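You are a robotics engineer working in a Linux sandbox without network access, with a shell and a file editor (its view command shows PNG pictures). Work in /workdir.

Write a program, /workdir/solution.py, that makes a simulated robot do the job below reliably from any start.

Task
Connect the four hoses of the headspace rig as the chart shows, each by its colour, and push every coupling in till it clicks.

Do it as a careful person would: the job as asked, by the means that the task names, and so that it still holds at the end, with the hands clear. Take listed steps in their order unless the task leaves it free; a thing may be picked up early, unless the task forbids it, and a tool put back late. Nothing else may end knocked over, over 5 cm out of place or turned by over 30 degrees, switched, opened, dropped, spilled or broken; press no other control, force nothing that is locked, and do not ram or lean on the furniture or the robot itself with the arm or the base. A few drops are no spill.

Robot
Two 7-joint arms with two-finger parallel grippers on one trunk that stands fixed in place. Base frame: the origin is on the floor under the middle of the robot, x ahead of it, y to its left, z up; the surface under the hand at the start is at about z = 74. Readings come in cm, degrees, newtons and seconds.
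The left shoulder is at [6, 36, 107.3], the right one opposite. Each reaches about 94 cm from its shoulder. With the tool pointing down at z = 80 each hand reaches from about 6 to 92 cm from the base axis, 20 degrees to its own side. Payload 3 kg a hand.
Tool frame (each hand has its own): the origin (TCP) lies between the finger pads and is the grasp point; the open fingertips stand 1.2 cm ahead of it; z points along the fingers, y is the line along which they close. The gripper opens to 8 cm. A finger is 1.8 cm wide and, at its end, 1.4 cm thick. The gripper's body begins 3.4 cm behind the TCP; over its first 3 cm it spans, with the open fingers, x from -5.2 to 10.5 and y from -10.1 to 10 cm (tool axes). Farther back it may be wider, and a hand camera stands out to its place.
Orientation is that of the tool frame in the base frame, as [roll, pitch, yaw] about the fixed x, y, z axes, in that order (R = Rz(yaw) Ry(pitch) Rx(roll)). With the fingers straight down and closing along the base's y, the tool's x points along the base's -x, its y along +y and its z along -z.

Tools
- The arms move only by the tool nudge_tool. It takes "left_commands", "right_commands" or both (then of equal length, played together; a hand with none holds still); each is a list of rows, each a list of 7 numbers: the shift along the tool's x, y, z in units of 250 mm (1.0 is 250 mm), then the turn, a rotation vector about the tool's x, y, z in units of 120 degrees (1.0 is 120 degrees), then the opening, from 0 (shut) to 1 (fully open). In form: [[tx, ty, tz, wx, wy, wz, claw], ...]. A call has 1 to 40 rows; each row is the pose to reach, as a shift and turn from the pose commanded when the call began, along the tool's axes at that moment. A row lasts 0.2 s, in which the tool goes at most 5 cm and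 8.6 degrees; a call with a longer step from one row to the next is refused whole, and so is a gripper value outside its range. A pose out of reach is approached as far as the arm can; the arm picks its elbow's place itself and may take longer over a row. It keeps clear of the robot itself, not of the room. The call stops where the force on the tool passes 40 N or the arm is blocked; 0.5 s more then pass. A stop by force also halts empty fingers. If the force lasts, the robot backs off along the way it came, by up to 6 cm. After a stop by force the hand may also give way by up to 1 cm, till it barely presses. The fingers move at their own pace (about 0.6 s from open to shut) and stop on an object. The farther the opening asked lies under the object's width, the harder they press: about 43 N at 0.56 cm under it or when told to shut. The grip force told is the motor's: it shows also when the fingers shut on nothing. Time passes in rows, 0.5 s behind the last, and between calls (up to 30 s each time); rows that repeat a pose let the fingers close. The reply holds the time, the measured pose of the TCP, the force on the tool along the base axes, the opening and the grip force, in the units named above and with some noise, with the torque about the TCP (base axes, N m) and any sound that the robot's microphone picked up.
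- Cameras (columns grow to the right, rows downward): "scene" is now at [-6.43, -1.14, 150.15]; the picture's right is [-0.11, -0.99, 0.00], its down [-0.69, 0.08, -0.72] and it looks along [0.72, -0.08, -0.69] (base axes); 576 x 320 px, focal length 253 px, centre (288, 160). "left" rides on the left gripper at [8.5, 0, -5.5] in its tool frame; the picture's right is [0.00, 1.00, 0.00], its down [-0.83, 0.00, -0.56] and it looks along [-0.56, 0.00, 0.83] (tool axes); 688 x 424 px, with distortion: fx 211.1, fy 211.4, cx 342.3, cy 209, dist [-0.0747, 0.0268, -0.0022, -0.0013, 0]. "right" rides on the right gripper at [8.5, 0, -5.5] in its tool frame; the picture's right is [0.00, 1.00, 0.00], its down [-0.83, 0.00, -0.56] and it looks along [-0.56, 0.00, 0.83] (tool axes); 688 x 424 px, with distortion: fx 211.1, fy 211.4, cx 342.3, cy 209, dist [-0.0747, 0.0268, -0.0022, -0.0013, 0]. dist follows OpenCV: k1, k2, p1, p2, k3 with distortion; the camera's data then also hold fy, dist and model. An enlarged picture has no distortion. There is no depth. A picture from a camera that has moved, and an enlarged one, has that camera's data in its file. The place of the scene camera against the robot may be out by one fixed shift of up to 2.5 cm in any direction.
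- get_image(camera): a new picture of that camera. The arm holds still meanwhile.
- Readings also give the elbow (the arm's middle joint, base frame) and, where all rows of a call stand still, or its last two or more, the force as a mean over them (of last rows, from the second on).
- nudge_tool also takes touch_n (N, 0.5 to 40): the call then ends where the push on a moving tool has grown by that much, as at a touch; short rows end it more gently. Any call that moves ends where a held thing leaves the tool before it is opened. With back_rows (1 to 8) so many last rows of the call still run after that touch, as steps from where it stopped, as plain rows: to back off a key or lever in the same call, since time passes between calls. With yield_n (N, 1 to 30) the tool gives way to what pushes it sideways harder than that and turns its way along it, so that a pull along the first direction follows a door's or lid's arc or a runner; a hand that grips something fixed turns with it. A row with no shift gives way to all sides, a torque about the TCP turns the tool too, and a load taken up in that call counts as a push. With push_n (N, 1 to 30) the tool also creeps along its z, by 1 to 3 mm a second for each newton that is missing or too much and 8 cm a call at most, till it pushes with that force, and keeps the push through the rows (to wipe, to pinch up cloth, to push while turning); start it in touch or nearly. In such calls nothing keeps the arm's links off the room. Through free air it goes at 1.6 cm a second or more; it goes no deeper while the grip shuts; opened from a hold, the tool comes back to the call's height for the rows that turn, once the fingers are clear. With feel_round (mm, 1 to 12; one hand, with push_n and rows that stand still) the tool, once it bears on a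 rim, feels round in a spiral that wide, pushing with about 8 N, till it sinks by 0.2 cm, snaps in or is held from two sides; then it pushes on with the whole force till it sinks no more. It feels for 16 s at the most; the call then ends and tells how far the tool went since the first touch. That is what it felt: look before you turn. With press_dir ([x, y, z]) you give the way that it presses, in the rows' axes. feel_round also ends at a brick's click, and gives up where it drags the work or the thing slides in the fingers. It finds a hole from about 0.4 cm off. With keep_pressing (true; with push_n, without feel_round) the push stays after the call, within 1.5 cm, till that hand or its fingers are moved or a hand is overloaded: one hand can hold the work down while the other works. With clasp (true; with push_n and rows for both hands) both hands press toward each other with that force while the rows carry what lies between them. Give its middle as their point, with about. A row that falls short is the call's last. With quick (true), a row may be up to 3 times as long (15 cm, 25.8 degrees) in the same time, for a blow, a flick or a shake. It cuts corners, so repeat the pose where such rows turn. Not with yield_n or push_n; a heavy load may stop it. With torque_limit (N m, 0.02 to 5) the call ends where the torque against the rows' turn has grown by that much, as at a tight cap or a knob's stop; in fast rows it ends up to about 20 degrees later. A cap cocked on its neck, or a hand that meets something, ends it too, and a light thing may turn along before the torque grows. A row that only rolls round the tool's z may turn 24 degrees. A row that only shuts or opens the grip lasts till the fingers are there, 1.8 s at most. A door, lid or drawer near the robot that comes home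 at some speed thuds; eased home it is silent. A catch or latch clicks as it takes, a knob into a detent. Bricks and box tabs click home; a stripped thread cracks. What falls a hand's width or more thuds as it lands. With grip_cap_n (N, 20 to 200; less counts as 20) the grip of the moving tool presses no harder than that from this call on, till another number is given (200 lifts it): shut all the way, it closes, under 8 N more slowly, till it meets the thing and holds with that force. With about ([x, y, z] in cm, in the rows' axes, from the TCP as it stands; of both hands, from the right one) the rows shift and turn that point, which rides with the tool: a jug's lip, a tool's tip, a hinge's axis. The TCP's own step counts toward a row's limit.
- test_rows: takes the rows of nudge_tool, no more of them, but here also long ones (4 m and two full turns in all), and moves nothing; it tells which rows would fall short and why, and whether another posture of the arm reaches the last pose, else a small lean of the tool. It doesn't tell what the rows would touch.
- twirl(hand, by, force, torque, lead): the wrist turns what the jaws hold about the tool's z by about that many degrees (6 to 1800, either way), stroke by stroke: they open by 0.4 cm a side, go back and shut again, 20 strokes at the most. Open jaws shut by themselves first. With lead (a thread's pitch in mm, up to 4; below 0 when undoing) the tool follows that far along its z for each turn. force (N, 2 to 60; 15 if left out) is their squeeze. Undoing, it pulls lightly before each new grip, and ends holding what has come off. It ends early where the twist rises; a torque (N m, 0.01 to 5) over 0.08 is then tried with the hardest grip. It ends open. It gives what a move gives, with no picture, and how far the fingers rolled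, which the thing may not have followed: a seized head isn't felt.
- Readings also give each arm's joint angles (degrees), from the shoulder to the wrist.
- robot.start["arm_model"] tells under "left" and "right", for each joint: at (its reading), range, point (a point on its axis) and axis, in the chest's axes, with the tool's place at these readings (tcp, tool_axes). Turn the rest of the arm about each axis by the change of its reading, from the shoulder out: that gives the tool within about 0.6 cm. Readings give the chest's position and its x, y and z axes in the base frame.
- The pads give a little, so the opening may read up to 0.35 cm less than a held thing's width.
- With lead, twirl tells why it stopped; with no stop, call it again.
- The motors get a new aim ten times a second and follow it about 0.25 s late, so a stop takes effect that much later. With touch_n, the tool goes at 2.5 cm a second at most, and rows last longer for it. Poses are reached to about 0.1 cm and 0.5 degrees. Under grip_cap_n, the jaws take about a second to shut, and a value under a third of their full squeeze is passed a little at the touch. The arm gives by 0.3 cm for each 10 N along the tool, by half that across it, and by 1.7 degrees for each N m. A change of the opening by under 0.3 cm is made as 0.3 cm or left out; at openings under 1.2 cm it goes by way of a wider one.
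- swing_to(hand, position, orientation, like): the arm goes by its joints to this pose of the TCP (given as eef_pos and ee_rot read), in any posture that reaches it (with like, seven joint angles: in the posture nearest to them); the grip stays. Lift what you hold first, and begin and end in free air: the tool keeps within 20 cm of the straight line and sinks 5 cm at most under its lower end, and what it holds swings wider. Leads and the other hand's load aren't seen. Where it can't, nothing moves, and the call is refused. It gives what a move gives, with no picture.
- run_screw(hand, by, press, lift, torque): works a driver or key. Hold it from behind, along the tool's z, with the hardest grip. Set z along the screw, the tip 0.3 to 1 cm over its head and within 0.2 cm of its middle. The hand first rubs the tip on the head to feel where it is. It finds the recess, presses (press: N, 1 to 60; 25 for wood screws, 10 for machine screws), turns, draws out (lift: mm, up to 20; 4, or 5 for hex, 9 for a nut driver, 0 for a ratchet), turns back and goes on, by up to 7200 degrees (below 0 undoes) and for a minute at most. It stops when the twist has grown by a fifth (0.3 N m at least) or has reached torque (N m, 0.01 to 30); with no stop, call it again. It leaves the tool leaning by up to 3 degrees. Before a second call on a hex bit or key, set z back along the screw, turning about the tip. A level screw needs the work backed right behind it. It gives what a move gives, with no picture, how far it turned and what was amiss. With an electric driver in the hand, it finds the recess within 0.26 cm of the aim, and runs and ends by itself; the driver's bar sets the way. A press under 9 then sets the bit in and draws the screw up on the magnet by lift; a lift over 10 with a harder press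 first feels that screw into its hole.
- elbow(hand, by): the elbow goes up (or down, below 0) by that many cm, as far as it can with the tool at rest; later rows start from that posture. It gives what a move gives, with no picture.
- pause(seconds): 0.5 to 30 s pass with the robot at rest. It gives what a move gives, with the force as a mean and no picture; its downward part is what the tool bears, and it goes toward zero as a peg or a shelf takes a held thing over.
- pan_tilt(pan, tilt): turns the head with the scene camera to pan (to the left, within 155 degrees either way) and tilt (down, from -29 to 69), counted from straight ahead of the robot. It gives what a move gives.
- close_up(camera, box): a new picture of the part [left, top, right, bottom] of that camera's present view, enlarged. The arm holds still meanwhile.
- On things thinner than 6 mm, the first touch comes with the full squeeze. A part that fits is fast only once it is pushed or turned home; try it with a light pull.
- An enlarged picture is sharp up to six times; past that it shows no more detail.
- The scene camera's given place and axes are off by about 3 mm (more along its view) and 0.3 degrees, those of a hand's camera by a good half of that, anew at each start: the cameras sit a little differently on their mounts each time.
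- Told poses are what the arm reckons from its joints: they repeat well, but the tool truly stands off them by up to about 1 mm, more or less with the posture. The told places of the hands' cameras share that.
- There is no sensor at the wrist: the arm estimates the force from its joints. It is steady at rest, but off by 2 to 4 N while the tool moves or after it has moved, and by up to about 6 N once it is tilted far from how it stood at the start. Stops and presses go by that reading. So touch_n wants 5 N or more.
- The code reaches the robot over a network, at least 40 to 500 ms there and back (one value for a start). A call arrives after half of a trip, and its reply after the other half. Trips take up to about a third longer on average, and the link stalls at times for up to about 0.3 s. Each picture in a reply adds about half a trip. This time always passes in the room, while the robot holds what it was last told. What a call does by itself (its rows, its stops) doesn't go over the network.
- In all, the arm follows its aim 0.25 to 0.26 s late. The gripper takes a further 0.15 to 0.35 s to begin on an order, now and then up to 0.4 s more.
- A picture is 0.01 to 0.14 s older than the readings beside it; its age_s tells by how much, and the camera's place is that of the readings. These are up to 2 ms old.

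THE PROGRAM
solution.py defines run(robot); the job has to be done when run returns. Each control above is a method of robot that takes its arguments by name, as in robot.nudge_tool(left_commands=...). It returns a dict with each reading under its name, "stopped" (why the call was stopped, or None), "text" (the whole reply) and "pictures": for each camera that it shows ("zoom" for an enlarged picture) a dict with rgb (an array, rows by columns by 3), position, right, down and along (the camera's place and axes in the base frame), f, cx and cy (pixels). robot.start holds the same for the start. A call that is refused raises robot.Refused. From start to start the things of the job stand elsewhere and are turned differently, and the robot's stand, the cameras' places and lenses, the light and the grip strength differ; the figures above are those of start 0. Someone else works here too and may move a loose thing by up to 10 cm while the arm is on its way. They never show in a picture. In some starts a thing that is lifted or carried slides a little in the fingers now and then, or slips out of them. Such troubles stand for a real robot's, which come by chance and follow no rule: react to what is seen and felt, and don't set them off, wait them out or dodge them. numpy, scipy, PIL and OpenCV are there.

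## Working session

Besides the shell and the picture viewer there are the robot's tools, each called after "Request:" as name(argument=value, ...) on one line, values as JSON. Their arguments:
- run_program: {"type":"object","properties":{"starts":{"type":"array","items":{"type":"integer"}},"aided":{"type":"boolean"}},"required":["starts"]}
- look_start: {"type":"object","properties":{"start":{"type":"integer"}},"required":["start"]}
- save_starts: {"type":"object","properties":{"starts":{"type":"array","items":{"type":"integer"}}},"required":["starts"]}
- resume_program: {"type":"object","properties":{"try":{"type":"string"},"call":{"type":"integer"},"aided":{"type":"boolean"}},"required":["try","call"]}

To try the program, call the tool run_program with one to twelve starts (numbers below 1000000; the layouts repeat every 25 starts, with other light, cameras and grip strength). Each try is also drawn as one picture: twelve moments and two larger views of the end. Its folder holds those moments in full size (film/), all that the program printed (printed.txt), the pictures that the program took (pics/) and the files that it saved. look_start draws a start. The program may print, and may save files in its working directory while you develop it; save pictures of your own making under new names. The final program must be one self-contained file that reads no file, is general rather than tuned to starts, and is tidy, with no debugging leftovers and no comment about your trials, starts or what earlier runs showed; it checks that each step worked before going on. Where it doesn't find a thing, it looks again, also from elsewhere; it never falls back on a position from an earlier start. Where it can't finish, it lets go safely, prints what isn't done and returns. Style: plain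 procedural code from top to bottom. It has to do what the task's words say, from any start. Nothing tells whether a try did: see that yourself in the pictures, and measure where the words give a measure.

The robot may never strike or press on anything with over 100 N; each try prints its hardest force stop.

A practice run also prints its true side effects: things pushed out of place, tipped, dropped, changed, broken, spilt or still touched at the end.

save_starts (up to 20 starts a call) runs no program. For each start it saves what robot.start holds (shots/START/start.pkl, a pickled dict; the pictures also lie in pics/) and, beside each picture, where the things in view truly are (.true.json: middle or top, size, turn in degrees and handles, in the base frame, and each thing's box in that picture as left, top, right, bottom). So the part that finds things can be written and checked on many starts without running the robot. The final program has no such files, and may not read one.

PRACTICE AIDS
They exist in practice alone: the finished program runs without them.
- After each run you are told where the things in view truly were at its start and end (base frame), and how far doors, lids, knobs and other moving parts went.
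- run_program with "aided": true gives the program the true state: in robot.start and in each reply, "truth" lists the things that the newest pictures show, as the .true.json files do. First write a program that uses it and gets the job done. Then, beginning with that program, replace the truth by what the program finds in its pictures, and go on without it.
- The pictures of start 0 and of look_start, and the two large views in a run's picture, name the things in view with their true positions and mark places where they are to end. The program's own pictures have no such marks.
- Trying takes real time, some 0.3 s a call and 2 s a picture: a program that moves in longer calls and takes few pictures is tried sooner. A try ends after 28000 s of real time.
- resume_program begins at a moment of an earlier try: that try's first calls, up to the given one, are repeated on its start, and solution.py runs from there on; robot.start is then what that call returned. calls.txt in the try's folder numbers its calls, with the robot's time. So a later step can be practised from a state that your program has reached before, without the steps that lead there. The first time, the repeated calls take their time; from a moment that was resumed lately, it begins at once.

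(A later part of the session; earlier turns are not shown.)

```bash
cd /workdir && cat src/a_head.py src/c_motion.py src/d_rig.py
```

```text
"""Connects the four hoses of the headspace rig as its chart shows. Units: cm, degrees, newtons.

The hand cameras find the ports and the head camera reads the chart. Then, round by round, the table is
surveyed and one coupling is either plugged or, if other hoses are in the way, moved to a free place.
"""
import itertools

import cv2
import numpy as np
from scipy.ndimage import gaussian_filter1d
from scipy.optimize import least_squares
from scipy.sparse import coo_matrix
from scipy.sparse.csgraph import dijkstra
from scipy.spatial.transform import Rotation
import pickle, time  #DBG
LOG = open("log.txt", "w")  #DBG
np.set_printoptions(precision=2, suppress=True, linewidth=200)  #DBG
def log(*a): print(f"{NOW.get('t', 0):6.1f}", *a, file=LOG, flush=True)  #DBG
def dump(tag, thing): pickle.dump(thing, open(f"d{NOW['t']:06.1f}_{tag}.pkl", "wb"))  #DBG
def bare(pic): return {k: v for k, v in pic.items() if k != "tints"}  #DBG
def true_of(colour): return [(t["centre"], t["yaw"] + 90, t["tilt"]) for t in NOW.get("truth") or [] if t["name"] == colour + " hose coupling"]  #DBG

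UP = np.array([0.0, 0.0, 1.0])
TABLE = 74.0
HANDS = {"left": 1, "right": -1}
COLOURS = ("blue", "green", "yellow", "red")
# Each colour's hue, the spread of that hue and its least saturation.
HUES = {"blue": (222, 28, 0.30), "green": (138, 32, 0.23), "yellow": (44, 18, 0.36), "red": (2, 18, 0.40)}

RING_R = 0.978                            # radius of a port's grey disc
BODY_R, BODY_HALF, NOSE = 0.75, 1.6, 1.0  # a coupling: half width and half length of its body, length of its nose
HOSE_REACH = 42.0                         # how far a coupling's middle gets from the port that holds the hose's other end
TILT = 22.0                               # forward lean of the fingers; it keeps the hand off the things on the units
GRIP_BACK, GRIP_UP = 1.05, 0.85           # the TCP's place behind and above the middle of a held body
CARRY_Z = TABLE + 8.5                     # a carried coupling passes over the plugged ones at this height
CLEAR_Z = TABLE + 26                      # no plugged hose reaches up to a hand this high
CARRY_N = 10.0                            # a hose that pulls harder than this ends a carry
SAG = 0.009                               # cm that a leaning hand gives downward for each newton of a level push
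CELL = 0.1                                # grain of the table maps
# Places of the hand cameras over the table: distance from the rig, distance from its middle, height.
VIEWS = ((25, 19, 34), (15, 15, 28), (38, 24, 36), (22, 38, 34))
LIMIT = 2500  #DBG

NOW = {}     # latest readings
HEARD = {}   # the sounds of couplings that latched ("snap") or let go ("pop") and have not been dealt with
AIM = {}     # per hand: commanded position and rotation, its yaw and tilt, and the opening
WHITE = {}   # per hand camera: the table's colour
RIG = {}     # ports, their colours, the rig's axes, close measurements, the ports that are done and the tries so far


# ---------------------------------------------------------------- moving

def frame(yaw, tilt):
    """Tool axes with the fingers down and leaning by `tilt` toward the heading `yaw`; the camera is behind them."""
    return Rotation.from_euler("ZY", [yaw, -tilt], degrees=True).as_matrix() @ np.diag([-1.0, 1.0, -1.0])


def measured(hand):
    return np.array(NOW[hand + "_eef_pos"], float), Rotation.from_euler("xyz", NOW[hand + "_ee_rot"], degrees=True).as_matrix()


def force(hand):
    return np.array(NOW[hand + "_wrist_force"], float)


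def take_aim_from_readings(hand):
    position, axes = measured(hand)
    aim = AIM.setdefault(hand, {"yaw": 0.0, "opening": 8.0, "parked": False})
    yaw = np.degrees(np.arctan2(-axes[0, 1], axes[1, 1]))
    aim.update(at=position, axes=axes, yaw=aim["yaw"] + wrap(yaw - aim["yaw"]), tilt=np.degrees(np.arcsin(-axes[2, 0])))


def wrap(angle):
    return (angle + 180) % 360 - 180


def stages(hand, ways, step, turn):
    """Short steps from the commanded pose through the (position, yaw, tilt) poses of `ways`."""
    at, yaw, tilt = AIM[hand]["at"], AIM[hand]["yaw"], AIM[hand]["tilt"]
    poses = []
    for to, to_yaw, to_tilt in ways:
        count = int(max(1, np.ceil(np.linalg.norm(to - at) / step), np.ceil(np.hypot(to_yaw - yaw, to_tilt - tilt) / turn)))
        poses += [(at + k * (to - at), yaw + k * (to_yaw - yaw), tilt + k * (to_tilt - tilt))
                  for k in np.arange(1, count + 1) / count]
        at, yaw, tilt = np.asarray(to, float), to_yaw, to_tilt
    return poses


def commands(hand, poses):
    aim = AIM[hand]
    rows = [np.r_[aim["axes"].T @ (at - aim["at"]) / 25,
                  Rotation.from_matrix(aim["axes"].T @ frame(yaw, tilt)).as_rotvec(degrees=True) / 120,
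                  aim["opening"] / 8].tolist() for at, yaw, tilt in poses]
    return {hand + "_commands": rows}


def move(robot, hand, ways, step=3.5, turn=7.0, opening=None, loaded=False, **options):
    """Moves a hand through `ways`. True if it got there without a stop."""
    aim = AIM[hand]
    aim["parked"] = False
    if opening is not None:
        aim["opening"] = opening
    poses = stages(hand, ways, step, turn)
    while poses:
        count = 1
        while count < min(40, len(poses)) and abs(poses[count][1] - aim["yaw"]) < 150:
            count += 1
        call(robot.nudge_tool(**commands(hand, poses[:count]), **options))
        at, yaw, tilt = poses[count - 1]
        aim.update(at=at, axes=frame(yaw, tilt), yaw=yaw, tilt=tilt)
        poses = poses[count:]
        if NOW["stopped"]:
            log("STOP", hand, NOW["stopped"], measured(hand)[0], "aim", at, "F", force(hand))  #DBG
            take_aim_from_readings(hand)
            return False
    position, axes = measured(hand)
    miss = Rotation.from_matrix(aim["axes"].T @ axes).as_rotvec()
    if not loaded and (np.linalg.norm(position - aim["at"]) > 1 or np.linalg.norm(miss) > 0.07): log("SHORT", hand, position, aim["at"], np.degrees(miss), NOW["text"][-200:] if "short" in NOW["text"] else "")  #DBG
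    if loaded:
        return True
    if np.linalg.norm(position - aim["at"]) > 1 or np.linalg.norm(miss) > 0.07:
        take_aim_from_readings(hand)
        return False
    aim.update(at=(aim["at"] + position) / 2, axes=aim["axes"] @ Rotation.from_rotvec(miss / 2).as_matrix())
    return True


def call(reply):
    """Keeps a reply's readings and the sounds in it."""
    NOW.update(reply)
    sounds = " ".join(line for line in reply["text"].splitlines() if line.startswith("heard")).replace("click", "snap")
    HEARD.update({sound: True for sound in ("snap", "pop") if sound in sounds})
    if "heard" in reply["text"]: log([l for l in reply["text"].splitlines() if "heard" in l])  #DBG
    return reply


def shift(robot, hand, by, **options):
    aim = AIM[hand]
    return move(robot, hand, [(aim["at"] + by, aim["yaw"], aim["tilt"])], **options)


def set_grip(robot, hand, opening):
    AIM[hand]["opening"] = opening
    call(robot.nudge_tool(**{hand + "_commands": [[0, 0, 0, 0, 0, 0, opening / 8]] * 3}))
    return NOW[hand + "_width"]


def in_reach(robot, hand, ways):
    poses = stages(hand, ways, 15.0, 30.0)
    return len(poses) <= 40 and "short" not in robot.test_rows(**commands(hand, poses))["text"]


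def rise(robot, hand, height):
    """Up from the work, and a little back near the rig. A hose that hangs on the hand is slackened and shed sideways."""
    side = 0
    for attempt in range(1, 13):
        at = AIM[hand]["at"]
        if at[2] > height - 0.5:
            return
        back = RIG["in"] * (depth_of(at) < 9) if "in" in RIG else 0
        shift(robot, hand, (height - at[2]) * (UP - 0.25 * back), step=1.0, touch_n=8.0)
        if not NOW["stopped"]:
            return
        at, across = AIM[hand]["at"], heading(AIM[hand]["yaw"] + 90)
        side = (side or np.copysign(1, force(hand) @ across)) * (-1 if attempt % 4 == 0 else 1)
        log("HOOKED", at, force(hand), side)  #DBG
        shift(robot, hand, 6 * side * across + max(-5.0, CARRY_Z - at[2]) * UP, step=1.0, touch_n=8.0)


def use_hand(robot, hand):
    """Parks the other hand at its own side."""
    for other, side in HANDS.items():
        if other != hand and not AIM[other]["parked"]:
            rise(robot, other, TABLE + 20)
            move(robot, other, [(np.array([42.0, 50.0 * side, TABLE + 30]), 0.0, 0.0)], step=4.5)
            AIM[other]["parked"] = True


def picture(robot, hand, box=None):
    reply = call(robot.get_image(camera=hand) if box is None else robot.close_up(camera=hand, box=[int(b) for b in box]))
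    pic = dict(reply["pictures"][hand if box is None else "zoom"])
    if hand in WHITE:
        pic["tints"] = tints(pic["rgb"], WHITE[hand])
    return pic


def camera_now(hand):
    """The hand camera's data at the hand's present pose."""
    position, axes = measured(hand)
    own = AIM[hand]["camera"]
    return dict(own, position=position + axes @ own["position"], **{k: axes @ own[k] for k in ("right", "down", "along")})


def box_around(camera, points, least=40):
    """The part of a camera's view, in the picture's own proportions, that holds these points."""
    rows, columns = camera["rgb"].shape[:2]
    pixels = project(camera, points)
    middle = (pixels.min(axis=0) + pixels.max(axis=0)) / 2
    span = np.ptp(pixels, axis=0)
    half = np.array([columns, rows]) * min(max(span[0] / columns, span[1] / rows, least / rows), 1.0) / 2
    middle = np.clip(middle, half, [columns, rows] - half)
    return [int(round(v)) for v in np.r_[middle - half, middle + half]]


def zoom_on(robot, hand, point, radius):
    camera = camera_now(hand)
    corners = point + radius * np.array([camera["right"], -camera["right"], camera["down"], -camera["down"]])
    return picture(robot, hand, box_around(camera, corners, least=72))


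# ---------------------------------------------------------------- the rig and its chart

def depth_of(points):
    """Distance in front of the units' faces."""
    return (RIG["ports"][0] - points) @ RIG["in"]


def side_of(points):
    """Distance to the left of the rig's middle."""
    return (points - RIG["ports"].mean(axis=0)) @ RIG["side"]


def rig_point(depth, side, height):
    return (RIG["ports"].mean(axis=0) - depth * RIG["in"] + side * RIG["side"]) * [1, 1, 0] + height * UP


def find_rig(robot):
    """Looks ahead with both hands, from one place after another, till all ports are found."""
    rings = []
    for x, middle, height, tilt in ((54, -2, 22, 25), (52, -14, 26, 20), (52, 10, 26, 20), (44, -2, 30, 25)):
        for hand in sorted(HANDS, key=lambda h: -HANDS[h] * (middle - AIM["left"]["at"][1] + 20)):
            move(robot, hand, [(np.array([x, middle + 20.0 * HANDS[hand], TABLE + height]), 0.0, tilt)], step=4.5, opening=8.0)
        for hand in HANDS:
            for box in ([20, 100, 364, 312], [324, 100, 668, 312]):
                rings += find_rings(picture(robot, hand, box))
        rig = fit_rig(rings)
        if rig and len(rig["ports"]) == 2 * len(COLOURS):
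            RIG.update(rig, yaw=yaw_of(rig["in"]), close={}, done=set(), tries=[[] for _ in rig["ports"]])
            for hand in HANDS:
                WHITE[hand] = table_colour(picture(robot, hand), rig["ports"], rig["in"])
            log("rig", rig["ports"][:, 1], rig["ports"][[0, -1], 0], rig["ports"][0, 2], WHITE)  #DBG
            return True
    return False


def find_chart(robot):
    """Turns the head to the chart behind the rig and reads it, with the hands out of the view."""
    for hand in HANDS:
        use_hand(robot, hand)
    for reach, height in ((30, 28), (42, 28), (24, 34), (60, 30)):
        middle = rig_point(-18, 0, TABLE + height)
        toward = middle - robot.start["pictures"]["scene"]["position"]
        call(robot.pan_tilt(pan=float(yaw_of(toward)), tilt=float(-np.degrees(np.arcsin(unit(toward)[2])))))
        view = picture(robot, "scene")
        corners = [middle + a * reach * RIG["side"] + b * 0.7 * reach * UP for a in (-1, 1) for b in (-1, 1)]
        colours = read_chart(picture(robot, "scene", box_around(view, corners)))
        if colours:
            RIG["colours"] = colours
            log("chart", colours)  #DBG
            return True
    return False


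def measure_port(robot, hand, port):
    """A port's place as this hand's camera sees it from close by, held as it will be for the push."""
    if (hand, port) in RIG["close"]:
        return True
    use_hand(robot, hand)
    rough = RIG["ports"][port]
    for back, aside, above in ((8.0, 0.0, 3.0), (9.0, 1.5, 4.5), (11.0, -1.5, 4.5)):
        spot = rough - back * RIG["in"] + aside * RIG["side"] + above * UP
        move(robot, hand, [(spot + 7 * UP - 2 * RIG["in"], RIG["yaw"], TILT), (spot, RIG["yaw"], TILT)], opening=8.0)
        call(robot.pause(seconds=0.5))
        rings = [r for r in find_rings(zoom_on(robot, hand, rough, 3.0)) if np.linalg.norm(r["at"] - rough) < 1.8]
        if rings:
            on_face = rings[0]["from"] + rings[0]["ray"] * depth_of(rings[0]["from"]) / (rings[0]["ray"] @ RIG["in"])
            RIG["close"][hand, port] = 0.8 * rings[0]["at"] + 0.2 * on_face
            log("port", hand, port, rings[0]["at"], on_face)  #DBG
            return True
    return False
```

```bash
cd /workdir && cat src/f_work.py
```

```text
# ---------------------------------------------------------------- taking a coupling and moving it aside

def approach(grasp):
    """The poses on the way down to a grip: high and clear of the rig, close above it, and the grip itself."""
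    at, yaw, tilt = grasp["at"], grasp["yaw"], grasp["tilt"]
    lead = at + 17 * UP - max(0.0, 15 - depth_of(at)) * RIG["in"]
    return [(lead, yaw, tilt), (at + 6 * UP, yaw, tilt), (at, yaw, tilt)]


def choose_hand(robot, ways):
    """A hand that reaches all of these poses, with the other one parked, or None."""
    for hand in hands_for(ways[0][0][1], ways[-1][0][1]):
        if all(HANDS[hand] * at[1] > -32 for at, _, _ in ways):
            use_hand(robot, hand)
            if in_reach(robot, hand, ways):
                return hand
    return None


def close_on(robot, hand, at, yaw, tilt):
    """Lowers the open fingers, which may come to rest on a hose, and shuts them. Gives the width held."""
    move(robot, hand, [(at + 2.5 * UP, yaw, tilt)], step=1.5)
    if not move(robot, hand, [(at, yaw, tilt)], step=0.3, touch_n=7.0):
        if measured(hand)[0][2] > at[2] + 0.65:
            return 0.0
    width = set_grip(robot, hand, 0.0)
    log("grip", width, measured(hand)[0], force(hand))  #DBG
    return width


def holds_body(hand):
    return AIM[hand]["opening"] == 0 and 1.2 < NOW[hand + "_width"] < 1.68


def sight(robot, hand, end):
    """Where a coupling is, judged from the hand close above it; it may lie or hang above the table. None if it is gone."""
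    state = end["state"]
    upward = (end["seen_from"] - state[:3]) / (end["seen_from"] - state[:3])[2]
    pic = zoom_on(robot, hand, state[:3] + 0.8 * UP, 4.2)
    best = (0.35, None)
    for height in np.arange(0, 4.3, 0.7):
        guess = np.r_[state[:3] + height * upward, state[3:]]
        seen, share = fit_body([pic], end["colour"], guess, [0.3, 0.3, 0.6, 10, 8])
        astray = np.linalg.norm((seen[:3] - state[:3] - (seen[2] - state[2]) * upward)[:2])
        log("  sight", seen, f"{share:.2f} {astray:.2f}")  #DBG
        best = max(best, (share - 0.25 * max(0.0, astray - 0.4) - 0.01 * height, seen), key=lambda b: b[0])
        if best[0] > 0.8:
            break
    log("above", best[1], f"{best[0]:.2f}")  #DBG
    return best[1]


def take(robot, hand, end, grasp):
    """Grips a coupling or its hose where it lies. True if the fingers hold it."""
    if not move(robot, hand, approach(grasp)[:-1], opening=grasp["opening"]):
        return False
    at, on_body = grasp["at"], grasp["back"] < BODY_HALF
    if on_body:
        seen = sight(robot, hand, end)
        if seen is None:
            return False
        off, across = seen[:3] - end["state"][:3], heading(grasp["along"] + 90)
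        off[2] -= grasp["back"] * np.sin(np.radians(seen[4]))
        at = at + (off - UP if off[2] > 1.0 else np.clip(off @ across, -0.6, 0.6) * across)
    width = close_on(robot, hand, at, grasp["yaw"], grasp["tilt"])
    if holds_body(hand) if on_body else width > 0.15:
        return True
    let_go(robot, hand, grasp["opening"])
    return False


def let_go(robot, hand, opening=2.8):
    """Opens no wider than the neighbours allow and lifts the hand clear of all hoses."""
    set_grip(robot, hand, opening)
    take_aim_from_readings(hand)
    shift(robot, hand, 3 * UP, step=1.0)
    rise(robot, hand, CLEAR_Z)


def within_hose(port, at, back):
    """True if a grip this far behind the port's coupling can get to a place, as the hose's other end may be plugged."""
    return all(np.linalg.norm(at - anchor) < HOSE_REACH - back - 2 for anchor in anchors(RIG["colours"][port]))


def covered_ahead(end, grasp):
    """The indices of the places on the line, between the nose and a grip, where another hose lies on top."""
    return end["covered"][end["covered"] < 5 + 2 * grasp["back"]]


def draw_out(robot, hand, end, grasp, port):
    """Draws what the hand holds away, low over the table, till the coupling is out from under whatever covers it."""
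    covered = covered_ahead(end, grasp)
    if not len(covered) and grasp["use"] != "drag":
        return
    start, last = AIM[hand]["at"], max(covered, default=0)
    need = max(0.5 * last + 2.5, 9.0 * (grasp["use"] == "drag"))
    best = (0.0, start)
    for turn in range(-100, 101, 20):
        for length in np.arange(1.0, 28):
            to = start - length * heading(grasp["along"] + turn)
            if (hand_room(end["table"], to, grasp["yaw"], grasp["tilt"]) < 0.3 or depth_of(to) > 40
                    or abs(side_of(to)) > max(abs(side_of(start)), side_of(RIG["ports"][0]) + 2)):
                break
            gain = np.linalg.norm(to - end["line"][last]) - np.linalg.norm(start - end["line"][last])
            if within_hose(port, to, grasp["back"]):
                worth = min(gain, need) - 0.1 * length - abs(turn) / 40 + 0.05 * (depth_of(to) - depth_of(start))
                best = max(best, (worth, to), key=lambda b: b[0])
    log("draw out", need, best[1] - start, f"{np.linalg.norm(best[1] - start):.1f}")  #DBG
    lift = (0.4 if grasp["back"] < BODY_HALF else 1.5) * UP
    move(robot, hand, [(at + lift, grasp["yaw"], grasp["tilt"]) for at in (start, best[1])], step=0.5, touch_n=CARRY_N + 2)


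def set_down(robot, hand, height):
    """Lowers what the hand may still hold, clear of the rig, and lets go."""
    if NOW[hand + "_width"] > 0.15:
        shift(robot, hand, -max(0.0, 6 - depth_of(AIM[hand]["at"])) * RIG["in"], step=0.5, touch_n=CARRY_N)
        shift(robot, hand, (height - AIM[hand]["at"][2]) * UP, step=0.4, touch_n=7.0)
    let_go(robot, hand)


def lay_aside(robot, hand, scene, port, grasp):
    """Lays a coupling on a free place in front of the rig, turned toward it if possible; one that dangles is trailed out."""
    aim = AIM[hand]
    backward = abs(wrap(grasp["twist"])) > 90
    yaw = RIG["yaw"] + (np.copysign(110.0, aim["yaw"] - RIG["yaw"]) if backward else 0.0)
    ahead = heading(yaw + 180 * backward)
    start = np.r_[aim["at"][:2], CARRY_Z] - max(0.0, 7 - depth_of(aim["at"])) * RIG["in"]
    places = [spot - grasp["back"] * ahead for spot in free_spots(scene, hand, port)] if NOW[hand + "_width"] > 0.15 else []
    for place in [p for p in places if depth_of(p) > 14.5 and within_hose(port, p, grasp["back"] + 3)][:8]:
        over = place + (CARRY_Z - TABLE) * UP + max(0.0, grasp["back"] - BODY_HALF) * ahead
        ways = [(start, aim["yaw"], aim["tilt"]), (over, aim["yaw"], grasp["tilt"]),
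                (over, yaw, grasp["tilt"]), (place + 3.5 * UP, yaw, grasp["tilt"])]
        if in_reach(robot, hand, ways):
            log("lay aside", place, yaw)  #DBG
            move(robot, hand, ways, step=2.0, turn=6.0, touch_n=CARRY_N)
            break
    set_down(robot, hand, grasp["at"][2] + 0.4)


def move_aside(robot, scene, end, grasp, port):
    """Moves a coupling to where it can be gripped for plugging. True if anything was tried."""
    hand = choose_hand(robot, approach(grasp))
    if hand is not None and take(robot, hand, end, grasp):
        draw_out(robot, hand, end, grasp, port)
        if grasp["use"] == "drag":
            set_down(robot, hand, grasp["at"][2] + 0.4)
        else:
            lay_aside(robot, hand, scene, port, grasp)
    return hand is not None


# ---------------------------------------------------------------- plugging

def held_state(robot, hand, colour):
    """The held coupling's state, counted from the TCP of a hand with no yaw and the usual tilt.
    One that is partly hidden is taken to sit as it was gripped. None if no coupling of this colour is seen."""
    if not holds_body(hand):
        return None
    position, axes = measured(hand)
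    level = frame(0, TILT) @ axes.T
    pic = zoom_on(robot, hand, position + level.T @ [GRIP_BACK, 0, -GRIP_UP], 2.4)
    pic.update(position=level @ (pic["position"] - position), **{k: level @ pic[k] for k in ("right", "down", "along")})
    dump("held_" + hand, (bare(pic), WHITE[hand], colour))  #DBG
    state, score = fit_held(pic, colour)
    log("held", state, f"{score:.2f}", "w", NOW[hand + "_width"], "tcp", position)  #DBG
    if score < 0.25 or held_colour(pic) != colour:
        return None
    return state if score > 0.36 else np.array([GRIP_BACK, 0, -GRIP_UP, 0, 0])


def push_pose(hand, port, held):
    """Where the hand is and how it leans when the coupling that it holds is home in this port.
    None if it would then reach too far over the rig, or the coupling would be too far from level."""
    nose = held[:3] + (BODY_HALF + NOSE) * heading(*held[3:5])
    seat = RIG["close"].get((hand, port), RIG["ports"][port]) + NOSE * RIG["in"]
    level = TILT - held[4]
    for extra, allowed in ((0, 1.1), (2, 1.1), (4, 1.25 + min(0.25 * (len(RIG["tries"][port]) - 1), 0.75))):
        tilt = min(level + extra, 38.0)
        home = seat - frame(RIG["yaw"], tilt) @ frame(0, TILT).T @ nose
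        overhang = 5.2 * np.cos(np.radians(tilt)) - 4.2 * np.sin(np.radians(tilt)) - depth_of(home)
        log("  overhang", f"{overhang:.2f} depth {depth_of(home):.2f}")  #DBG
        if overhang < allowed and depth_of(home) > 1.5 and level < tilt + 8:
            return home, tilt
    return None


def carry_ways(at, yaw, home):
    """From above a place on the table to the front of a port, high enough to pass over plugged hoses."""
    start = np.r_[at[:2], CARRY_Z]
    over = np.r_[(home - 6.0 * RIG["in"])[:2], CARRY_Z]
    ways = [(start, yaw, TILT), (over, RIG["yaw"], TILT), (home - 3.0 * RIG["in"], RIG["yaw"], TILT)]
    if abs(yaw - RIG["yaw"]) > 25:
        lane = start + (over - start) * min(0.5, 6 / np.linalg.norm(over - start))
        lane = lane - max(0.0, (12 if abs(yaw - RIG["yaw"]) < 75 else 15) - depth_of(lane)) * RIG["in"]
        ways[1:1] = [(start - max(0.0, depth_of(lane) - depth_of(start)) * RIG["in"], yaw, TILT),
                     (lane, RIG["yaw"] + np.clip(yaw - RIG["yaw"], -20, 20), TILT)]
    return ways


def push_home(robot, hand, home, tilt):
    """Pushes along the port's axis in small steps, giving way sideways, till it clicks. True if it then holds fast."""
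    inward, yaw = RIG["in"], RIG["yaw"]
    move(robot, hand, [(home - (NOSE + 0.5) * inward, yaw, tilt)], step=0.5, touch_n=8.0)
    rest, touch, depth, push = force(hand), None, -0.5, 0.0
    HEARD.pop("snap", None)
    while depth < 4 and depth_of(measured(hand)[0]) > 1.5 and "snap" not in HEARD and holds_body(hand):
        went = move(robot, hand, [(home + depth * inward + SAG * push * UP, yaw, tilt)], step=0.2, loaded=True)
        load = force(hand) - rest
        push, gone = -load @ inward, (measured(hand)[0] - home) @ inward
        log("  push", f"{depth:.2f} {gone:.2f}", load, measured(hand)[0] - home, "snap" in HEARD)  #DBG
        if touch and push > touch[0] + 10 and gone < touch[1] + 0.06 and "snap" not in HEARD:
            break
        if not went or np.linalg.norm(force(hand)) > 37:
            break
        touch = touch or ((push, gone) if push > 4 else None)
        sideways = load + push * inward
        home = home + 0.02 * sideways * max(0.0, 1 - 1.5 / (np.linalg.norm(sideways) + 1e-6))
        depth += 0.35 if push < 20 else 0.2 if push < 29 else 0.1
    return holds_fast(robot, hand, rest, tilt)


def holds_fast(robot, hand, rest, tilt):
    """Pulls at the held coupling: lightly if it has clicked, else harder than the friction of a port can bear."""
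    pressed = measured(hand)[0]
    for pull in (0.3, 0.55, 0.8, 1.05):
        move(robot, hand, [(pressed - pull * RIG["in"], RIG["yaw"], tilt)], step=0.4, loaded=True)
        log("  pull", f"{(pressed - measured(hand)[0]) @ RIG['in']:.2f}", force(hand) - rest)  #DBG
        if not holds_body(hand) or (pressed - measured(hand)[0]) @ RIG["in"] > 0.1 + 0.2 * pull:
            return False
        if "snap" in HEARD or (force(hand) - rest) @ RIG["in"] > 14:
            return True
    return False


def insert(robot, hand, port):
    """Pushes the held coupling into the port in front of it, aiming a little differently after each miss."""
    for aside, above in ((0, 0), (0, 0), (0, 0.25), (0, -0.25), (0.25, 0), (-0.25, 0)):
        held = held_state(robot, hand, RIG["colours"][port])
        pose = None if held is None else push_pose(hand, port, held)
        if pose is None:
            return False
        home, tilt = pose[0] + aside * RIG["side"] + above * UP, pose[1]
        if push_home(robot, hand, home, tilt):
            let_go(robot, hand)
            RIG["done"].add(port)
            log("DONE", port)  #DBG
            return True
        move(robot, hand, [(home - 3.0 * RIG["in"], RIG["yaw"], tilt)], step=0.5, touch_n=15.0)
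        HEARD.pop("pop", None)
    return False


def usual_home(port):
    return RIG["ports"][port] - (BODY_HALF + GRIP_BACK) * RIG["in"] + GRIP_UP * UP


def plug(robot, scene, end, grasp, port):
    """Takes a coupling to its port and plugs it, or else lays it where that will be easier. True if anything was tried."""
    home = usual_home(port)
    ways = approach(grasp) + carry_ways(grasp["at"], grasp["yaw"], home) + [(home + RIG["in"], RIG["yaw"], TILT)]
    hand = choose_hand(robot, ways)
    log("hand", hand, hand is not None)  #DBG
    if hand is None or not measure_port(robot, hand, port):
        return move_aside(robot, scene, end, grasp, port)
    if take(robot, hand, end, grasp):
        draw_out(robot, hand, end, grasp, port)
        carried = move(robot, hand, carry_ways(AIM[hand]["at"], grasp["yaw"], home), step=2.0, turn=6.0, touch_n=CARRY_N)
        grasp["snagged"] = holds_body(hand) and not carried
        if not (carried and insert(robot, hand, port)):
            lay_aside(robot, hand, scene, port, grasp)
    return True


def press_in(robot, scene, port):
    """Grips a coupling that hangs in its port and has not been felt to hold, and pushes it home."""
    grasp = dict(at=usual_home(port) - 0.4 * RIG["in"], yaw=RIG["yaw"], tilt=TILT, twist=0.0, back=GRIP_BACK, use="press")
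    RIG["tries"][port].append(grasp)
    hand = choose_hand(robot, approach(grasp))
    if hand is not None and move(robot, hand, approach(grasp)[:-1], opening=3.2):
        close_on(robot, hand, grasp["at"] - 0.2 * UP, grasp["yaw"], TILT)
        if not holds_body(hand):
            let_go(robot, hand)
        elif not insert(robot, hand, port):
            lay_aside(robot, hand, scene, port, dict(grasp, at=np.r_[grasp["at"][:2], TABLE + BODY_R + GRIP_UP]))


# ---------------------------------------------------------------- the job

def pairings(loose, colour):
    """This hose's loose couplings with their ports, left to left so that it does not cross itself; the leading end first."""
    ends = sorted((c for c in loose if c["colour"] == colour), key=lambda c: -side_of(c["state"][:3]))
    ports = open_ports(colour)
    if len(ends) < len(ports):
        return [(c, min(ports, key=lambda p: abs(side_of(RIG["ports"][p]) - side_of(c["state"][:3])))) for c in ends]
    pairs = list(zip(ends, ports))
    leftward = sum(side_of(RIG["ports"][p]) - side_of(c["state"][:3]) for c, p in pairs) > 0
    return pairs if leftward else pairs[::-1]


def hose_order(scene):
    """The order that leaves the fewest couplings beneath a plugged hose and pulls the fewest hoses from under another."""
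    def cost(order):
        total = sum(100 * k for k, colour in enumerate(order) if len(open_ports(colour)) == 1)
        for first, later in itertools.combinations(order, 2):
            span = [side_of(RIG["ports"][p]) for p, c in enumerate(RIG["colours"]) if c == first]
            total += 12 * ((first, later) in scene["under"] and (later, first) not in scene["under"])
            for coupling, port in pairings(scene["loose"], later):
                at = coupling["state"][:3]
                if min(span) - 3 < side_of(at) < max(span) + 3 and depth_of(at) < 24:
                    total += 8 + abs(side_of(RIG["ports"][port]) - side_of(at))
        return total
    return min(itertools.permutations([c for c in COLOURS if open_ports(c)]), key=cost)


def promise(end, grasp, port):
    """How much a grip promises: less for what has been tried, and after a snag more for threading the hose out."""
    tries = RIG["tries"][port]
    same = [t for t in tries if t["use"] == grasp["use"]]
    score = grasp["score"] - 1.0 * len(same) - 2.5 * sum(np.linalg.norm(t["at"] - grasp["at"]) < 2 for t in same)
    if tries and tries[-1].get("snagged"):
        score += 3.0 * (grasp["use"] != "plug" and len(covered_ahead(end, grasp)) > 0) - 3.0 * (grasp["use"] == "plug")
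    return score


def next_step(robot, scene, search):
    """Plugs one coupling, or frees one if none can be gripped well. False if there is nothing to try."""
    pairs = [pair for colour in hose_order(scene) for pair in pairings(scene["loose"], colour)]
    if search:
        pairs += [(None, open_ports(c)[0]) for c in COLOURS if len(open_ports(c)) == 1]
    log("order", [RIG["colours"][p][0] + str(p) for c, p in pairs], [len(t) for t in RIG["tries"]])  #DBG
    options, looks = [], 0
    for coupling, port in sorted(pairs, key=lambda pair: len(RIG["tries"][pair[1]]) // 4):
        end = inspect(robot, coupling, port) if coupling else hidden_end(robot, scene, port)
        grasps = (plug_grasps(end) if "state" in end else []) + moving_grasps(end) if end else []
        options += [(promise(end, grasp, port) - 0.5 * looks, end, grasp, port) for grasp in grasps]
        looks += bool(grasps)
        log("options port", port, " ".join(f"{g['use']}({g['back']:.1f},y{g['yaw']:.0f},f{g['fingers']:.1f},{promise(end, g, port):.1f})" for g in sorted(grasps, key=lambda g: -promise(end, g, port))[:3]))  #DBG
        if grasps and (looks == 3 or max(o[0] for o in options) > (7.2 if len(open_ports(end["colour"])) == 2 else 3.0)):
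            break
    for _, end, grasp, port in sorted(options, key=lambda o: -o[0])[:10]:
        RIG["tries"][port].append(grasp)
        log("try port", port, grasp["use"], f"{grasp['back']:.1f}", grasp["at"], f"{grasp['yaw']:.0f}")  #DBG
        if (plug if grasp["use"] == "plug" else move_aside)(robot, scene, end, grasp, port):
            return True
    return False


def connect_all(robot):
    """Surveys and acts in turn till every port is done and still shows its coupling. With nothing to try, it looks from
    elsewhere. If a coupling was heard to let go and none is missing from its port, all are pressed in again."""
    idle = 0
    for _ in range(60):
        dump("state", (AIM, WHITE, RIG))  #DBG
        scene = survey(robot, *VIEWS[idle])
        if HEARD.pop("pop", None) and RIG["done"] <= scene["seated"]:
            RIG["done"].clear()
        if idle == 0 and not RIG["done"] <= scene["seated"]:
            RIG["done"] &= scene["seated"] | survey(robot, *VIEWS[1])["seated"]
            scene = survey(robot, *VIEWS[0])
        if len(RIG["done"]) == len(RIG["ports"]):
            return
        hanging = [port for port in scene["seated"] - RIG["done"] if len(RIG["tries"][port]) < 12
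                   and len(pairings(scene["loose"], RIG["colours"][port])) < len(open_ports(RIG["colours"][port]))]
        if hanging:
            log("hanging", hanging)  #DBG
            press_in(robot, scene, hanging[0])
        idle = 0 if hanging or next_step(robot, scene, idle > 1) else idle + 1
        if idle == len(VIEWS):
            return
        if NOW["t"] > LIMIT: return  #DBG


def clear_hands(robot):
    for hand in HANDS:
        take_aim_from_readings(hand)
        if AIM[hand]["opening"] == 0:
            set_down(robot, hand, TABLE + 2.0)
    for hand in sorted(HANDS, key=lambda h: -AIM[h]["at"][2]):
        use_hand(robot, hand)


def run(robot):
    for store in (NOW, HEARD, AIM, WHITE, RIG):
        store.clear()
    call(robot.start)
    if NOW["t"] > 0: return resume(robot)  #DBG
    for hand in HANDS:
        take_aim_from_readings(hand)
        position, axes = measured(hand)
        pic = robot.start["pictures"][hand]
        AIM[hand]["camera"] = dict(pic, position=axes.T @ (pic["position"] - position),
                                   **{k: axes.T @ pic[k] for k in ("right", "down", "along")})
    try:
        if find_rig(robot) and find_chart(robot):
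            connect_all(robot)
    except robot.Refused as refusal:
        print("Stopped:", refusal)
    clear_hands(robot)
    if "colours" not in RIG:
        print("Not done: the rig or its chart was not found.")
    elif len(RIG["done"]) < len(RIG["ports"]):
        for colour in COLOURS:
            for port in open_ports(colour):
                print(f"Not done: the {colour} coupling of port {port + 1} from the left.")
    else:
        print("All four hoses are connected; every coupling is pushed home and bore a pull.")
    print("tries", [len(t) for t in RIG.get("tries", [])])  #DBG
def resume(robot):  #DBG
    import glob  #DBG
    state = min(pickle.load(open("/workdir/tmp/resume.pkl", "rb")).items(), key=lambda kv: abs(kv[0] - NOW["t"]))[1]  #DBG
    for store, saved in zip((AIM, WHITE, RIG), state): store.update(saved)  #DBG
    for hand in HANDS: take_aim_from_readings(hand)  #DBG
    RIG.setdefault("tries", [[] for _ in range(8)])  #DBG
    connect_all(robot); clear_hands(robot); print(RIG["done"], [len(t) for t in RIG["tries"]])  #DBG
```

```bash
cd /workdir && cat src/e_table.py
```

```text
# ---------------------------------------------------------------- what lies on the table

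def hover(robot, hand, depth, side, height):
    """Holds a hand so that its camera stands `height` above a place on the table."""
    tilt = -10.0
    at = rig_point(depth, side, TABLE + height) - frame(RIG["yaw"], tilt) @ AIM[hand]["camera"]["position"]
    rise(robot, hand, TABLE + 18)
    move(robot, hand, [(at, RIG["yaw"], tilt)], step=4.5, opening=8.0)


def table_map(pics, corner, size):
    """A rectangle of the table as from straight above: where each hose colour shows, and the distance to solid things."""
    xs, ys = (corner[i] + np.arange(0, size[i], CELL) for i in (0, 1))
    grid = np.stack(np.broadcast_arrays(xs[:, None], ys[None], TABLE + 0.6), -1)
    depth, side = depth_of(grid), side_of(grid)
    pixels = [project(pic, grid) for pic in pics]
    masks = {c: (np.max([sample(pic["tints"][c], at) for pic, at in zip(pics, pixels)], axis=0) > 0.5) & (depth > -1)
             for c in COLOURS}
    coloured = np.any(list(masks.values()), axis=0).astype(np.uint8)
    bulky = opened(closed(coloured, 0.4), 1.6)
    edges = sample(edge_strength(pics[-1]["rgb"], 1.2), pixels[-1])[..., ::2].sum(axis=2) > 0.06 ** 2
    foreign = (bulky > 0) | (edges & (cv2.dilate(coloured & ~bulky, disc(1.8)) == 0))
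    solid = (foreign & (np.abs(side) > side_of(RIG["ports"][0]) + 6)) | (depth < 0.3)
    for port in RIG["done"]:
        solid |= (depth < 4.2) & (np.abs(side - side_of(RIG["ports"][port])) < 0.9)
    shown = sample(pics[-1]["rgb"], pixels[-1])[..., ::-1] * np.where(solid[..., None], [0.5, 0.5, 1.0], 1.0)  #DBG
    table = {"corner": np.array(corner[:2]), "grid": grid, "masks": masks, "coloured": coloured, "solid": distance_map(solid)}
    table["shown"] = shown.astype(np.uint8)  #DBG
    return table


def distance_map(mask):
    """Distance to the mask's cells, below zero inside it."""
    mask = mask.astype(np.uint8)
    return CELL * (cv2.distanceTransform(1 - mask, cv2.DIST_L2, 5) - cv2.distanceTransform(mask, cv2.DIST_L2, 5))


def look_up(table, layer, points, border):
    return sample(layer, ((points[..., :2] - table["corner"]) / CELL)[..., ::-1], border)


def room(table, layer, at, yaw, *patches):
    """Least value of a distance map under rectangles (back, front, right, left) that ride with the hand."""
    least = 9.0
    for back, front, right, left in patches:
        ahead, aside = np.meshgrid(*(np.linspace(a, b, int((b - a) / 0.3) + 2) for a, b in ((back, front), (right, left))))
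        points = at + ahead[..., None] * heading(yaw) + aside[..., None] * heading(yaw + 90)
        least = min(least, look_up(table, layer, points, 9.0).min())
    return float(least)


def hand_room(table, at, yaw, tilt):
    """Distance from the hand's body and its camera to the rig and other solid things."""
    lean = tilt / TILT
    across, lengthwise = (-4.0 - 2 * lean, 2.2 - 1.4 * lean, -10.2, 10.2), (-13.0, 5.4 - 2.4 * lean, -2.5, 2.5)
    return room(table, table["solid"], at, yaw, across, lengthwise)


def crossings(table):
    """Pairs (lower, upper) of hoses that cross: the upper one shows in a gap between two pieces of the lower."""
    pairs = set()
    for lower in COLOURS:
        count, labels, stats, _ = cv2.connectedComponentsWithStats(table["masks"][lower].astype(np.uint8))
        pieces = [cv2.dilate((labels == k).astype(np.uint8), disc(0.6)) for k in range(1, count) if stats[k, 4] > 40]
        if len(pieces) > 1:
            gaps = np.sum(pieces, axis=0) > 1
            pairs |= {(lower, upper) for upper in COLOURS if upper != lower and (gaps & table["masks"][upper]).sum() > 8}
    return pairs


def open_ports(colour):
    return [port for port, c in enumerate(RIG["colours"]) if c == colour and port not in RIG["done"]]


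def anchors(colour):
    """Places of the ports that already hold this hose."""
    return [RIG["ports"][port] for port in RIG["done"] if RIG["colours"][port] == colour]


def seat_shown(pics, port):
    """Share of a coupling's place at this port that shows the port's colour."""
    back, aside = np.meshgrid(np.linspace(0.9, 2.9, 9), np.linspace(-0.3, 0.3, 3))
    points = RIG["ports"][port] - back[..., None] * RIG["in"] + aside[..., None] * RIG["side"]
    return (tint_at(pics, RIG["colours"][port], points) > 0.3).mean()


def loose_couplings(pics, table, colour):
    """This colour's couplings on the map, but for those in a port and for things that have no hose."""
    camera = pics[0]["position"]
    seats = [port - BODY_HALF * RIG["in"] for port in anchors(colour)]
    return [c for c in find_couplings(pics, table, colour)
            if depth_of(c["state"][:3]) > 0.3
            and (c["tail"] > 0.25 or (c["share"] > 0.7 and abs(side_of(c["state"][:3])) < side_of(RIG["ports"][0]) + 10))
            and all(np.linalg.norm(np.cross(seat - camera, unit(c["state"][:3] - camera))) > 1.3 for seat in seats)]


def survey(robot, depth, spread, height):
    """Looks down with both hands. Gives the loose couplings, the crossings, the ports that hold a coupling and the maps."""
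    for hand in sorted(HANDS, key=lambda h: AIM[h]["parked"]):
        hover(robot, hand, depth, spread * HANDS[hand], height)
    scene = {"loose": [], "under": set(), "seated": set(), "tables": {}}
    found = []
    for hand in HANDS:
        pics = [picture(robot, hand, [130, 0, 558, 264]), picture(robot, hand)]
        dump("survey_" + hand, [bare(p) for p in pics])  #DBG
        corner = pics[0]["position"][:2] - [0.45 * height, 1.25 * height]
        table = scene["tables"][hand] = table_map(pics, corner, (0.45 * height + depth + 1, 2.5 * height))
        found += [c for colour in COLOURS if open_ports(colour) for c in loose_couplings(pics, table, colour)]
        scene["under"] |= crossings(table)
        scene["seated"] |= {port for port in range(len(RIG["ports"])) if seat_shown(pics, port) > 0.6}
        log("  seats", hand, np.array([seat_shown(pics, port) for port in range(8)]))  #DBG
    cv2.imwrite(f"map{NOW['t']:06.1f}_s.jpg", np.hstack([t["shown"][::-1, ::-1][:, c] for t, c in zip(scene["tables"].values(), (slice(0, int((1.25 * height + spread) / CELL)), slice(int((1.25 * height - spread) / CELL), None)))]))  #DBG
    for one in sorted(found, key=lambda c: -(c["share"] + c["steep"] + 0.3 * c["tail"])):
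        same = [c["state"][:3] for c in scene["loose"] if c["colour"] == one["colour"]]
        if len(same) < len(open_ports(one["colour"])) and all(np.linalg.norm(at - one["state"][:3]) > 2.0 for at in same):
            scene["loose"].append(one)
    log("survey", " ".join(f"{c['colour'][0]}({c['state'][0]:.0f},{c['state'][1]:.0f},{c['state'][3]:.0f}){c['share']:.1f}" for c in scene["loose"]), "under", [a[0] + b[0] for a, b in scene["under"]], "seated", scene["seated"])  #DBG
    return scene


def trace(table, colour, start):
    """Places half a centimetre apart along a hose, from `start` to its far end; other hoses may cover parts of it."""
    own = table["masks"][colour].astype(np.uint8)
    passable = cv2.dilate(table["coloured"], disc(0.8)) & cv2.dilate(own, disc(2.5))
    central = cv2.GaussianBlur(own.astype(np.float32), (0, 0), 0.3 / CELL)
    toll = np.where(own, 3 - 2 * central, np.where(table["coloured"], 5, 10))
    cells = np.argwhere(passable[1:-1, 1:-1]) + 1
    if not own[tuple(cells.T)].any():
        return np.array([start])
    number = np.full(own.shape, -1)
    number[tuple(cells.T)] = np.arange(len(cells))
    links = np.concatenate([np.c_[np.arange(len(cells)), number[tuple((cells + step).T)],
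                                  np.hypot(*step) * (toll[tuple(cells.T)] + toll[tuple((cells + step).T)])]
                            for step in ((0, 1), (1, 0), (1, 1), (1, -1))])
    links = links[links[:, 1] >= 0]
    graph = coo_matrix((links[:, 2], links[:, :2].T.astype(int)), shape=(len(cells),) * 2)
    spots = table["grid"][tuple(cells.T)]
    first = np.argmin(np.linalg.norm(spots - start, axis=1))
    far, previous = dijkstra(graph, directed=False, indices=first, return_predecessors=True)
    path = [np.argmax(np.where(np.isfinite(far) & (own[tuple(cells.T)] > 0), far, -1))]
    while previous[path[-1]] >= 0:
        path.append(previous[path[-1]])
    spots = gaussian_filter1d(spots[path[::-1]], 0.4 / CELL, axis=0, mode="nearest")
    along = np.r_[0, np.cumsum(np.linalg.norm(np.diff(spots, axis=0), axis=1))]
    return np.stack([np.interp(np.arange(0, along[-1] + 0.01, 0.5), along, spots[:, k]) for k in range(3)], -1)


def hands_for(*ys):
    """The hands, first the one on whose side these places lie."""
    return sorted(HANDS, key=lambda hand: -HANDS[hand] * sum(ys))


def look_down(robot, spot, port):
    """Pictures and a map of the table round a place, from straight above."""
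    hand = hands_for(spot[1], np.clip(RIG["ports"][port][1], -12, 12))[0]
    use_hand(robot, hand)
    hover(robot, hand, max(depth_of(spot) + 3, 12), side_of(spot), 29.0)
    pics = [zoom_on(robot, hand, spot, 9.0), picture(robot, hand)]
    dump("inspect_" + hand, [bare(p) for p in pics])  #DBG
    return pics, table_map(pics, spot[:2] - 28, (56, 56))


def describe_end(table, colour, line):
    """A hose's end with its line from the nose on, the places where it is covered, and what is in the fingers' way."""
    itself = np.zeros_like(table["coloured"])
    for k, (row, column) in enumerate(np.round((line[:, :2] - table["corner"]) / CELL).astype(int).tolist()):
        cv2.circle(itself, (column, row), int((1.3 if 2 < k < 10 else 0.8) / CELL), 1, -1)
    others = [(mask & ~((itself > 0) & (c == colour))).astype(np.uint8) for c, mask in table["masks"].items()]
    bodies = np.any([closed(mask, 1.2) & cv2.dilate(opened(mask, 0.6), disc(1.3)) for mask in others], axis=0) & (itself == 0)
    table["hoses"] = distance_map(opened(np.max(others, axis=0), 0.1) | bodies)
    table["bodies"] = distance_map(bodies)
    covered = np.flatnonzero(look_up(table, table["hoses"], line[None], 9.0)[0] < 0.1)
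    shown = (table["shown"] * np.where(table["bodies"][..., None] < 0, 0.1, np.where(table["hoses"][..., None] < 0, 0.5, 1.0))).astype(np.uint8)  #DBG
    for k, (row, column) in enumerate(np.round((line[:, :2] - table["corner"]) / CELL).astype(int).tolist()): cv2.circle(shown, (column, row), 1, (255, 0, 255) if k in covered else (255, 255, 255), -1)  #DBG
    cv2.imwrite(f"map{NOW['t']:06.1f}_i.jpg", shown[::-1, ::-1])  #DBG
    return {"colour": colour, "table": table, "line": line, "covered": covered}


def inspect(robot, coupling, port):
    """Looks closely at a coupling. Gives it anew with its hose and the room around it, or None."""
    spot, colour = coupling["state"][:3], coupling["colour"]
    pics, table = look_down(robot, spot, port)
    near = [c["state"] for c in loose_couplings(pics, table, colour) if np.linalg.norm(c["state"][:3] - spot) < 4.5]
    if not near:
        log("inspect: none", colour, spot)  #DBG
        return None
    state = min(near, key=lambda s: np.linalg.norm(s[:3] - spot))
    body = state[:3] + np.arange(2.5, -2.6, -0.5)[:, None] * heading(state[3])
    bare_hose = table["masks"][colour] & (np.linalg.norm(table["grid"] - body[4], axis=-1) > 2.7)
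    hose = trace(dict(table, masks={colour: bare_hose}), colour, body[-1] - 0.5 * heading(state[3]))
    log("inspect", colour, state, true_of(colour))  #DBG
    return dict(describe_end(table, colour, np.r_[body, hose]), state=state, seen_from=pics[0]["position"])


def hidden_end(robot, scene, port):
    """The far end of a plugged hose whose other coupling does not show, or None."""
    colour, start = RIG["colours"][port], anchors(RIG["colours"][port])[0] - 4 * RIG["in"]
    line = trace(scene["tables"][hands_for(side_of(start))[0]], colour, start)
    table = look_down(robot, line[2 * len(line) // 3], port)[1]
    line = trace(table, colour, start)
    return describe_end(table, colour, line[::-1]) if len(line) > 30 else None


def grasp_at(end, back, twist, tilt, slack):
    """A grip `back` behind a coupling's middle, with the room that it leaves to fingers and hand."""
    table, line, index = end["table"], end["line"], 5 + 2 * back
    on_body = back < BODY_HALF
    lead = 0.4 * tilt / TILT
    ahead, behind, at = (np.array([np.interp(k, np.arange(len(line)), line[:, i]) for i in range(3)])
                         for k in (index - 2, index + 2, index - 2 * lead))
    along = yaw_of(ahead - behind)
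    yaw = RIG["yaw"] + wrap(along + twist - RIG["yaw"])
    opening = ((2 * BODY_R if on_body else 0.7) + 1.8 * abs(np.sin(np.radians(twist)))) / abs(np.cos(np.radians(twist))) + slack
    between = room(table, table["hoses"], at, along, (-0.9, 0.9, -0.55, 0.55) if on_body else (-0.9, 0.9, -0.15, 0.15))
    at = np.r_[(at - lead * heading(yaw))[:2], TABLE + 1.3 + (BODY_R + GRIP_UP - 1.3) * tilt / TILT]
    jaws = (lead - 1.0, lead + 1.0, -opening / 2 - 1.4, opening / 2 + 1.4)
    return {"at": at, "yaw": yaw, "tilt": tilt, "opening": opening, "twist": twist, "back": back, "along": along,
            "hand": hand_room(table, at, yaw, tilt), "fingers": room(table, table["hoses"], at, yaw, jaws),
            "free": between > 0 and room(table, table["bodies"], at, yaw, jaws) > -0.1}


def plug_grasps(end):
    """The grip on the rear of the body that leaves most room, if any; jaws that are turned against it set it straight."""
    options = []
    for twist, farther, slack in itertools.product((0, -10, 10, -20, 20, -30, 30), (0, 0.25, -0.25), (1.5, 0.9)):
        grasp = grasp_at(end, GRIP_BACK + farther, twist, TILT, slack)
        if grasp["hand"] > 0.2 and grasp["free"]:
            ease = 6 * min(grasp["fingers"], 0.4) + 6 * min(grasp["hand"], 0.6) - abs(twist) / 25 - abs(farther) + 0.4 * slack
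            options.append((ease, dict(grasp, use="plug", score=10.0 if grasp["fingers"] > 0 else 6.5)))
    return [max(options, key=lambda o: o[0])[1]] if options else []


def moving_grasps(end):
    """Upright grips on the body or the hose, either way round: near ones to lift the coupling aside, far ones to drag it."""
    line, options = end["line"], []
    on_body = [-0.8, 0.0, 0.8] if "state" in end else []
    on_hose = [b for b in np.arange(4.0, min(0.5 * len(line) - 4.5, HOSE_REACH - 15)) if depth_of(line[int(5 + 2 * b)]) > 5]
    for back, turn in itertools.product(on_body + on_hose, (0, 180)):
        twists, slacks = ((0, -25, 25), (1.5, 0.9)) if back < BODY_HALF else ((0, -25, 25, -50, 50), (3.0, 1.7))
        for twist, slack in itertools.product(twists, slacks):
            grasp = grasp_at(end, back, turn + twist, 0.0, slack)
            if grasp["hand"] > 0.4 and grasp["free"] and abs(grasp["yaw"] - RIG["yaw"]) < 125:
                lifts = back <= 8 and "state" in end
                score = 4.6 - 0.15 * abs(back) - turn / 150 if lifts else 2.8 - 0.05 * back
                score += 3 * min(grasp["fingers"], 0.4) - 3 * (grasp["fingers"] < 0) + 0.15 * slack - abs(twist) / 50
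                options.append(dict(grasp, use="lift" if lifts else "drag", score=score))
    kept = []
    for one in sorted(options, key=lambda o: -o["score"]):
        if all(abs(one["back"] - o["back"]) > 2.2 or abs(one["yaw"] - o["yaw"]) > 60 for o in kept):
            kept.append(one)
    return kept


def free_spots(scene, hand, port):
    """Places in front of the rig for this port's coupling: clear of other hoses and near the port, the best first."""
    clear = {h: distance_map(table["coloured"] & ~table["masks"][RIG["colours"][port]]) for h, table in scene["tables"].items()}
    spots = []
    for depth, side in itertools.product(np.arange(14.0, 27, 3), np.arange(-30.0, 31, 2.5)):
        spot = rig_point(depth, side, TABLE)
        if HANDS[hand] * spot[1] > -13:
            seen_by = hands_for(side)[0]
            free = room(scene["tables"][seen_by], clear[seen_by], spot, RIG["yaw"], (-2.5, 1.0, -2.9, 2.9))
            spots.append((2 * min(free, 1.5) - 0.1 * abs(side - side_of(RIG["ports"][port])) - 0.08 * depth, spot))
    return [spot for _, spot in sorted(spots, key=lambda s: -s[0])]
```

```bash
cd /workdir && cat build.sh && sed -i 's/^LIMIT = 2500/LIMIT = 480/' src/a_head.py && ./build.sh && grep -n "^LIMIT" solution.py && ls runs/027_start21/film && ls runs/027_start21/pics | sed -n 150,260p | tr '\n' ' '
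```

```text
#!/bin/bash
cd /workdir
if [ "$1" = final ]; then cat src/*.py | grep -v '#DBG' > solution.py; else cat src/*.py > solution.py; fi
python3 -c "import ast;ast.parse(open('solution.py').read())" && wc -l solution.py
1374 solution.py
42:LIMIT = 480  #DBG
00_0s.png
01_59s.png
02_114s.png
03_230s.png
04_365s.png
05_566s.png
06_849s.png
07_1052s.png
08_1307s.png
09_1693s.png
10_2093s.png
11_2515s.png
1139_zoom.png 1148_zoom.json 1148_zoom.png 1149_left.json 1149_left.png 114_zoom.json 114_zoom.png 1150_zoom.json 1150_zoom.png 1151_right.json 1151_right.png 1155_zoom.json 1155_zoom.png 1156_right.json 1156_right.png 1158_zoom.json 1158_zoom.png 1159_right.json 1159_right.png 1180_zoom.json 1180_zoom.png 1188_zoom.json 1188_zoom.png 1189_left.json 1189_left.png 1190_zoom.json 1190_zoom.png 1191_right.json 1191_right.png 1194_zoom.json 1194_zoom.png 1195_right.json 1195_right.png 1197_zoom.json 1197_zoom.png 1198_right.json 1198_right.png 1222_zoom.json 1222_zoom.png 1223_left.json 1223_left.png 1224_zoom.json 1224_zoom.png 1225_right.json 1225_right.png 1228_zoom.json 1228_zoom.png 1229_right.json 1229_right.png 1231_zoom.json 1231_zoom.png 1232_right.json 1232_right.png 1245_zoom.json 1245_zoom.png 1254_zoom.json 1254_zoom.png 1255_left.json 1255_left.png 1256_zoom.json 1256_zoom.png 1257_right.json 1257_right.png 1260_zoom.json 1260_zoom.png 1261_right.json 1261_right.png 1263_zoom.json 1263_zoom.png 1264_right.json 1264_right.png 1289_zoom.json 1289_zoom.png 128_zoom.json 128_zoom.png 1290_left.json 1290_left.png 1291_zoom.json 1291_zoom.png 1292_right.json 1292_right.png 1295_zoom.json 1295_zoom.png 1296_right.json 1296_right.png 1298_zoom.json 1298_zoom.png 1299_right.json 1299_right.png 129_left.json 129_left.png 130_zoom.json 130_zoom.png 1319_zoom.json 1319_zoom.png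 131_right.json 131_right.png 1320_left.json 1320_left.png 1321_zoom.json 1321_zoom.png 1322_right.json 1322_right.png 1325_zoom.json 1325_zoom.png 1326_right.json 1326_right.png 1328_zoom.json 1328_zoom.png 1329_right.json 1329_right.png 
```

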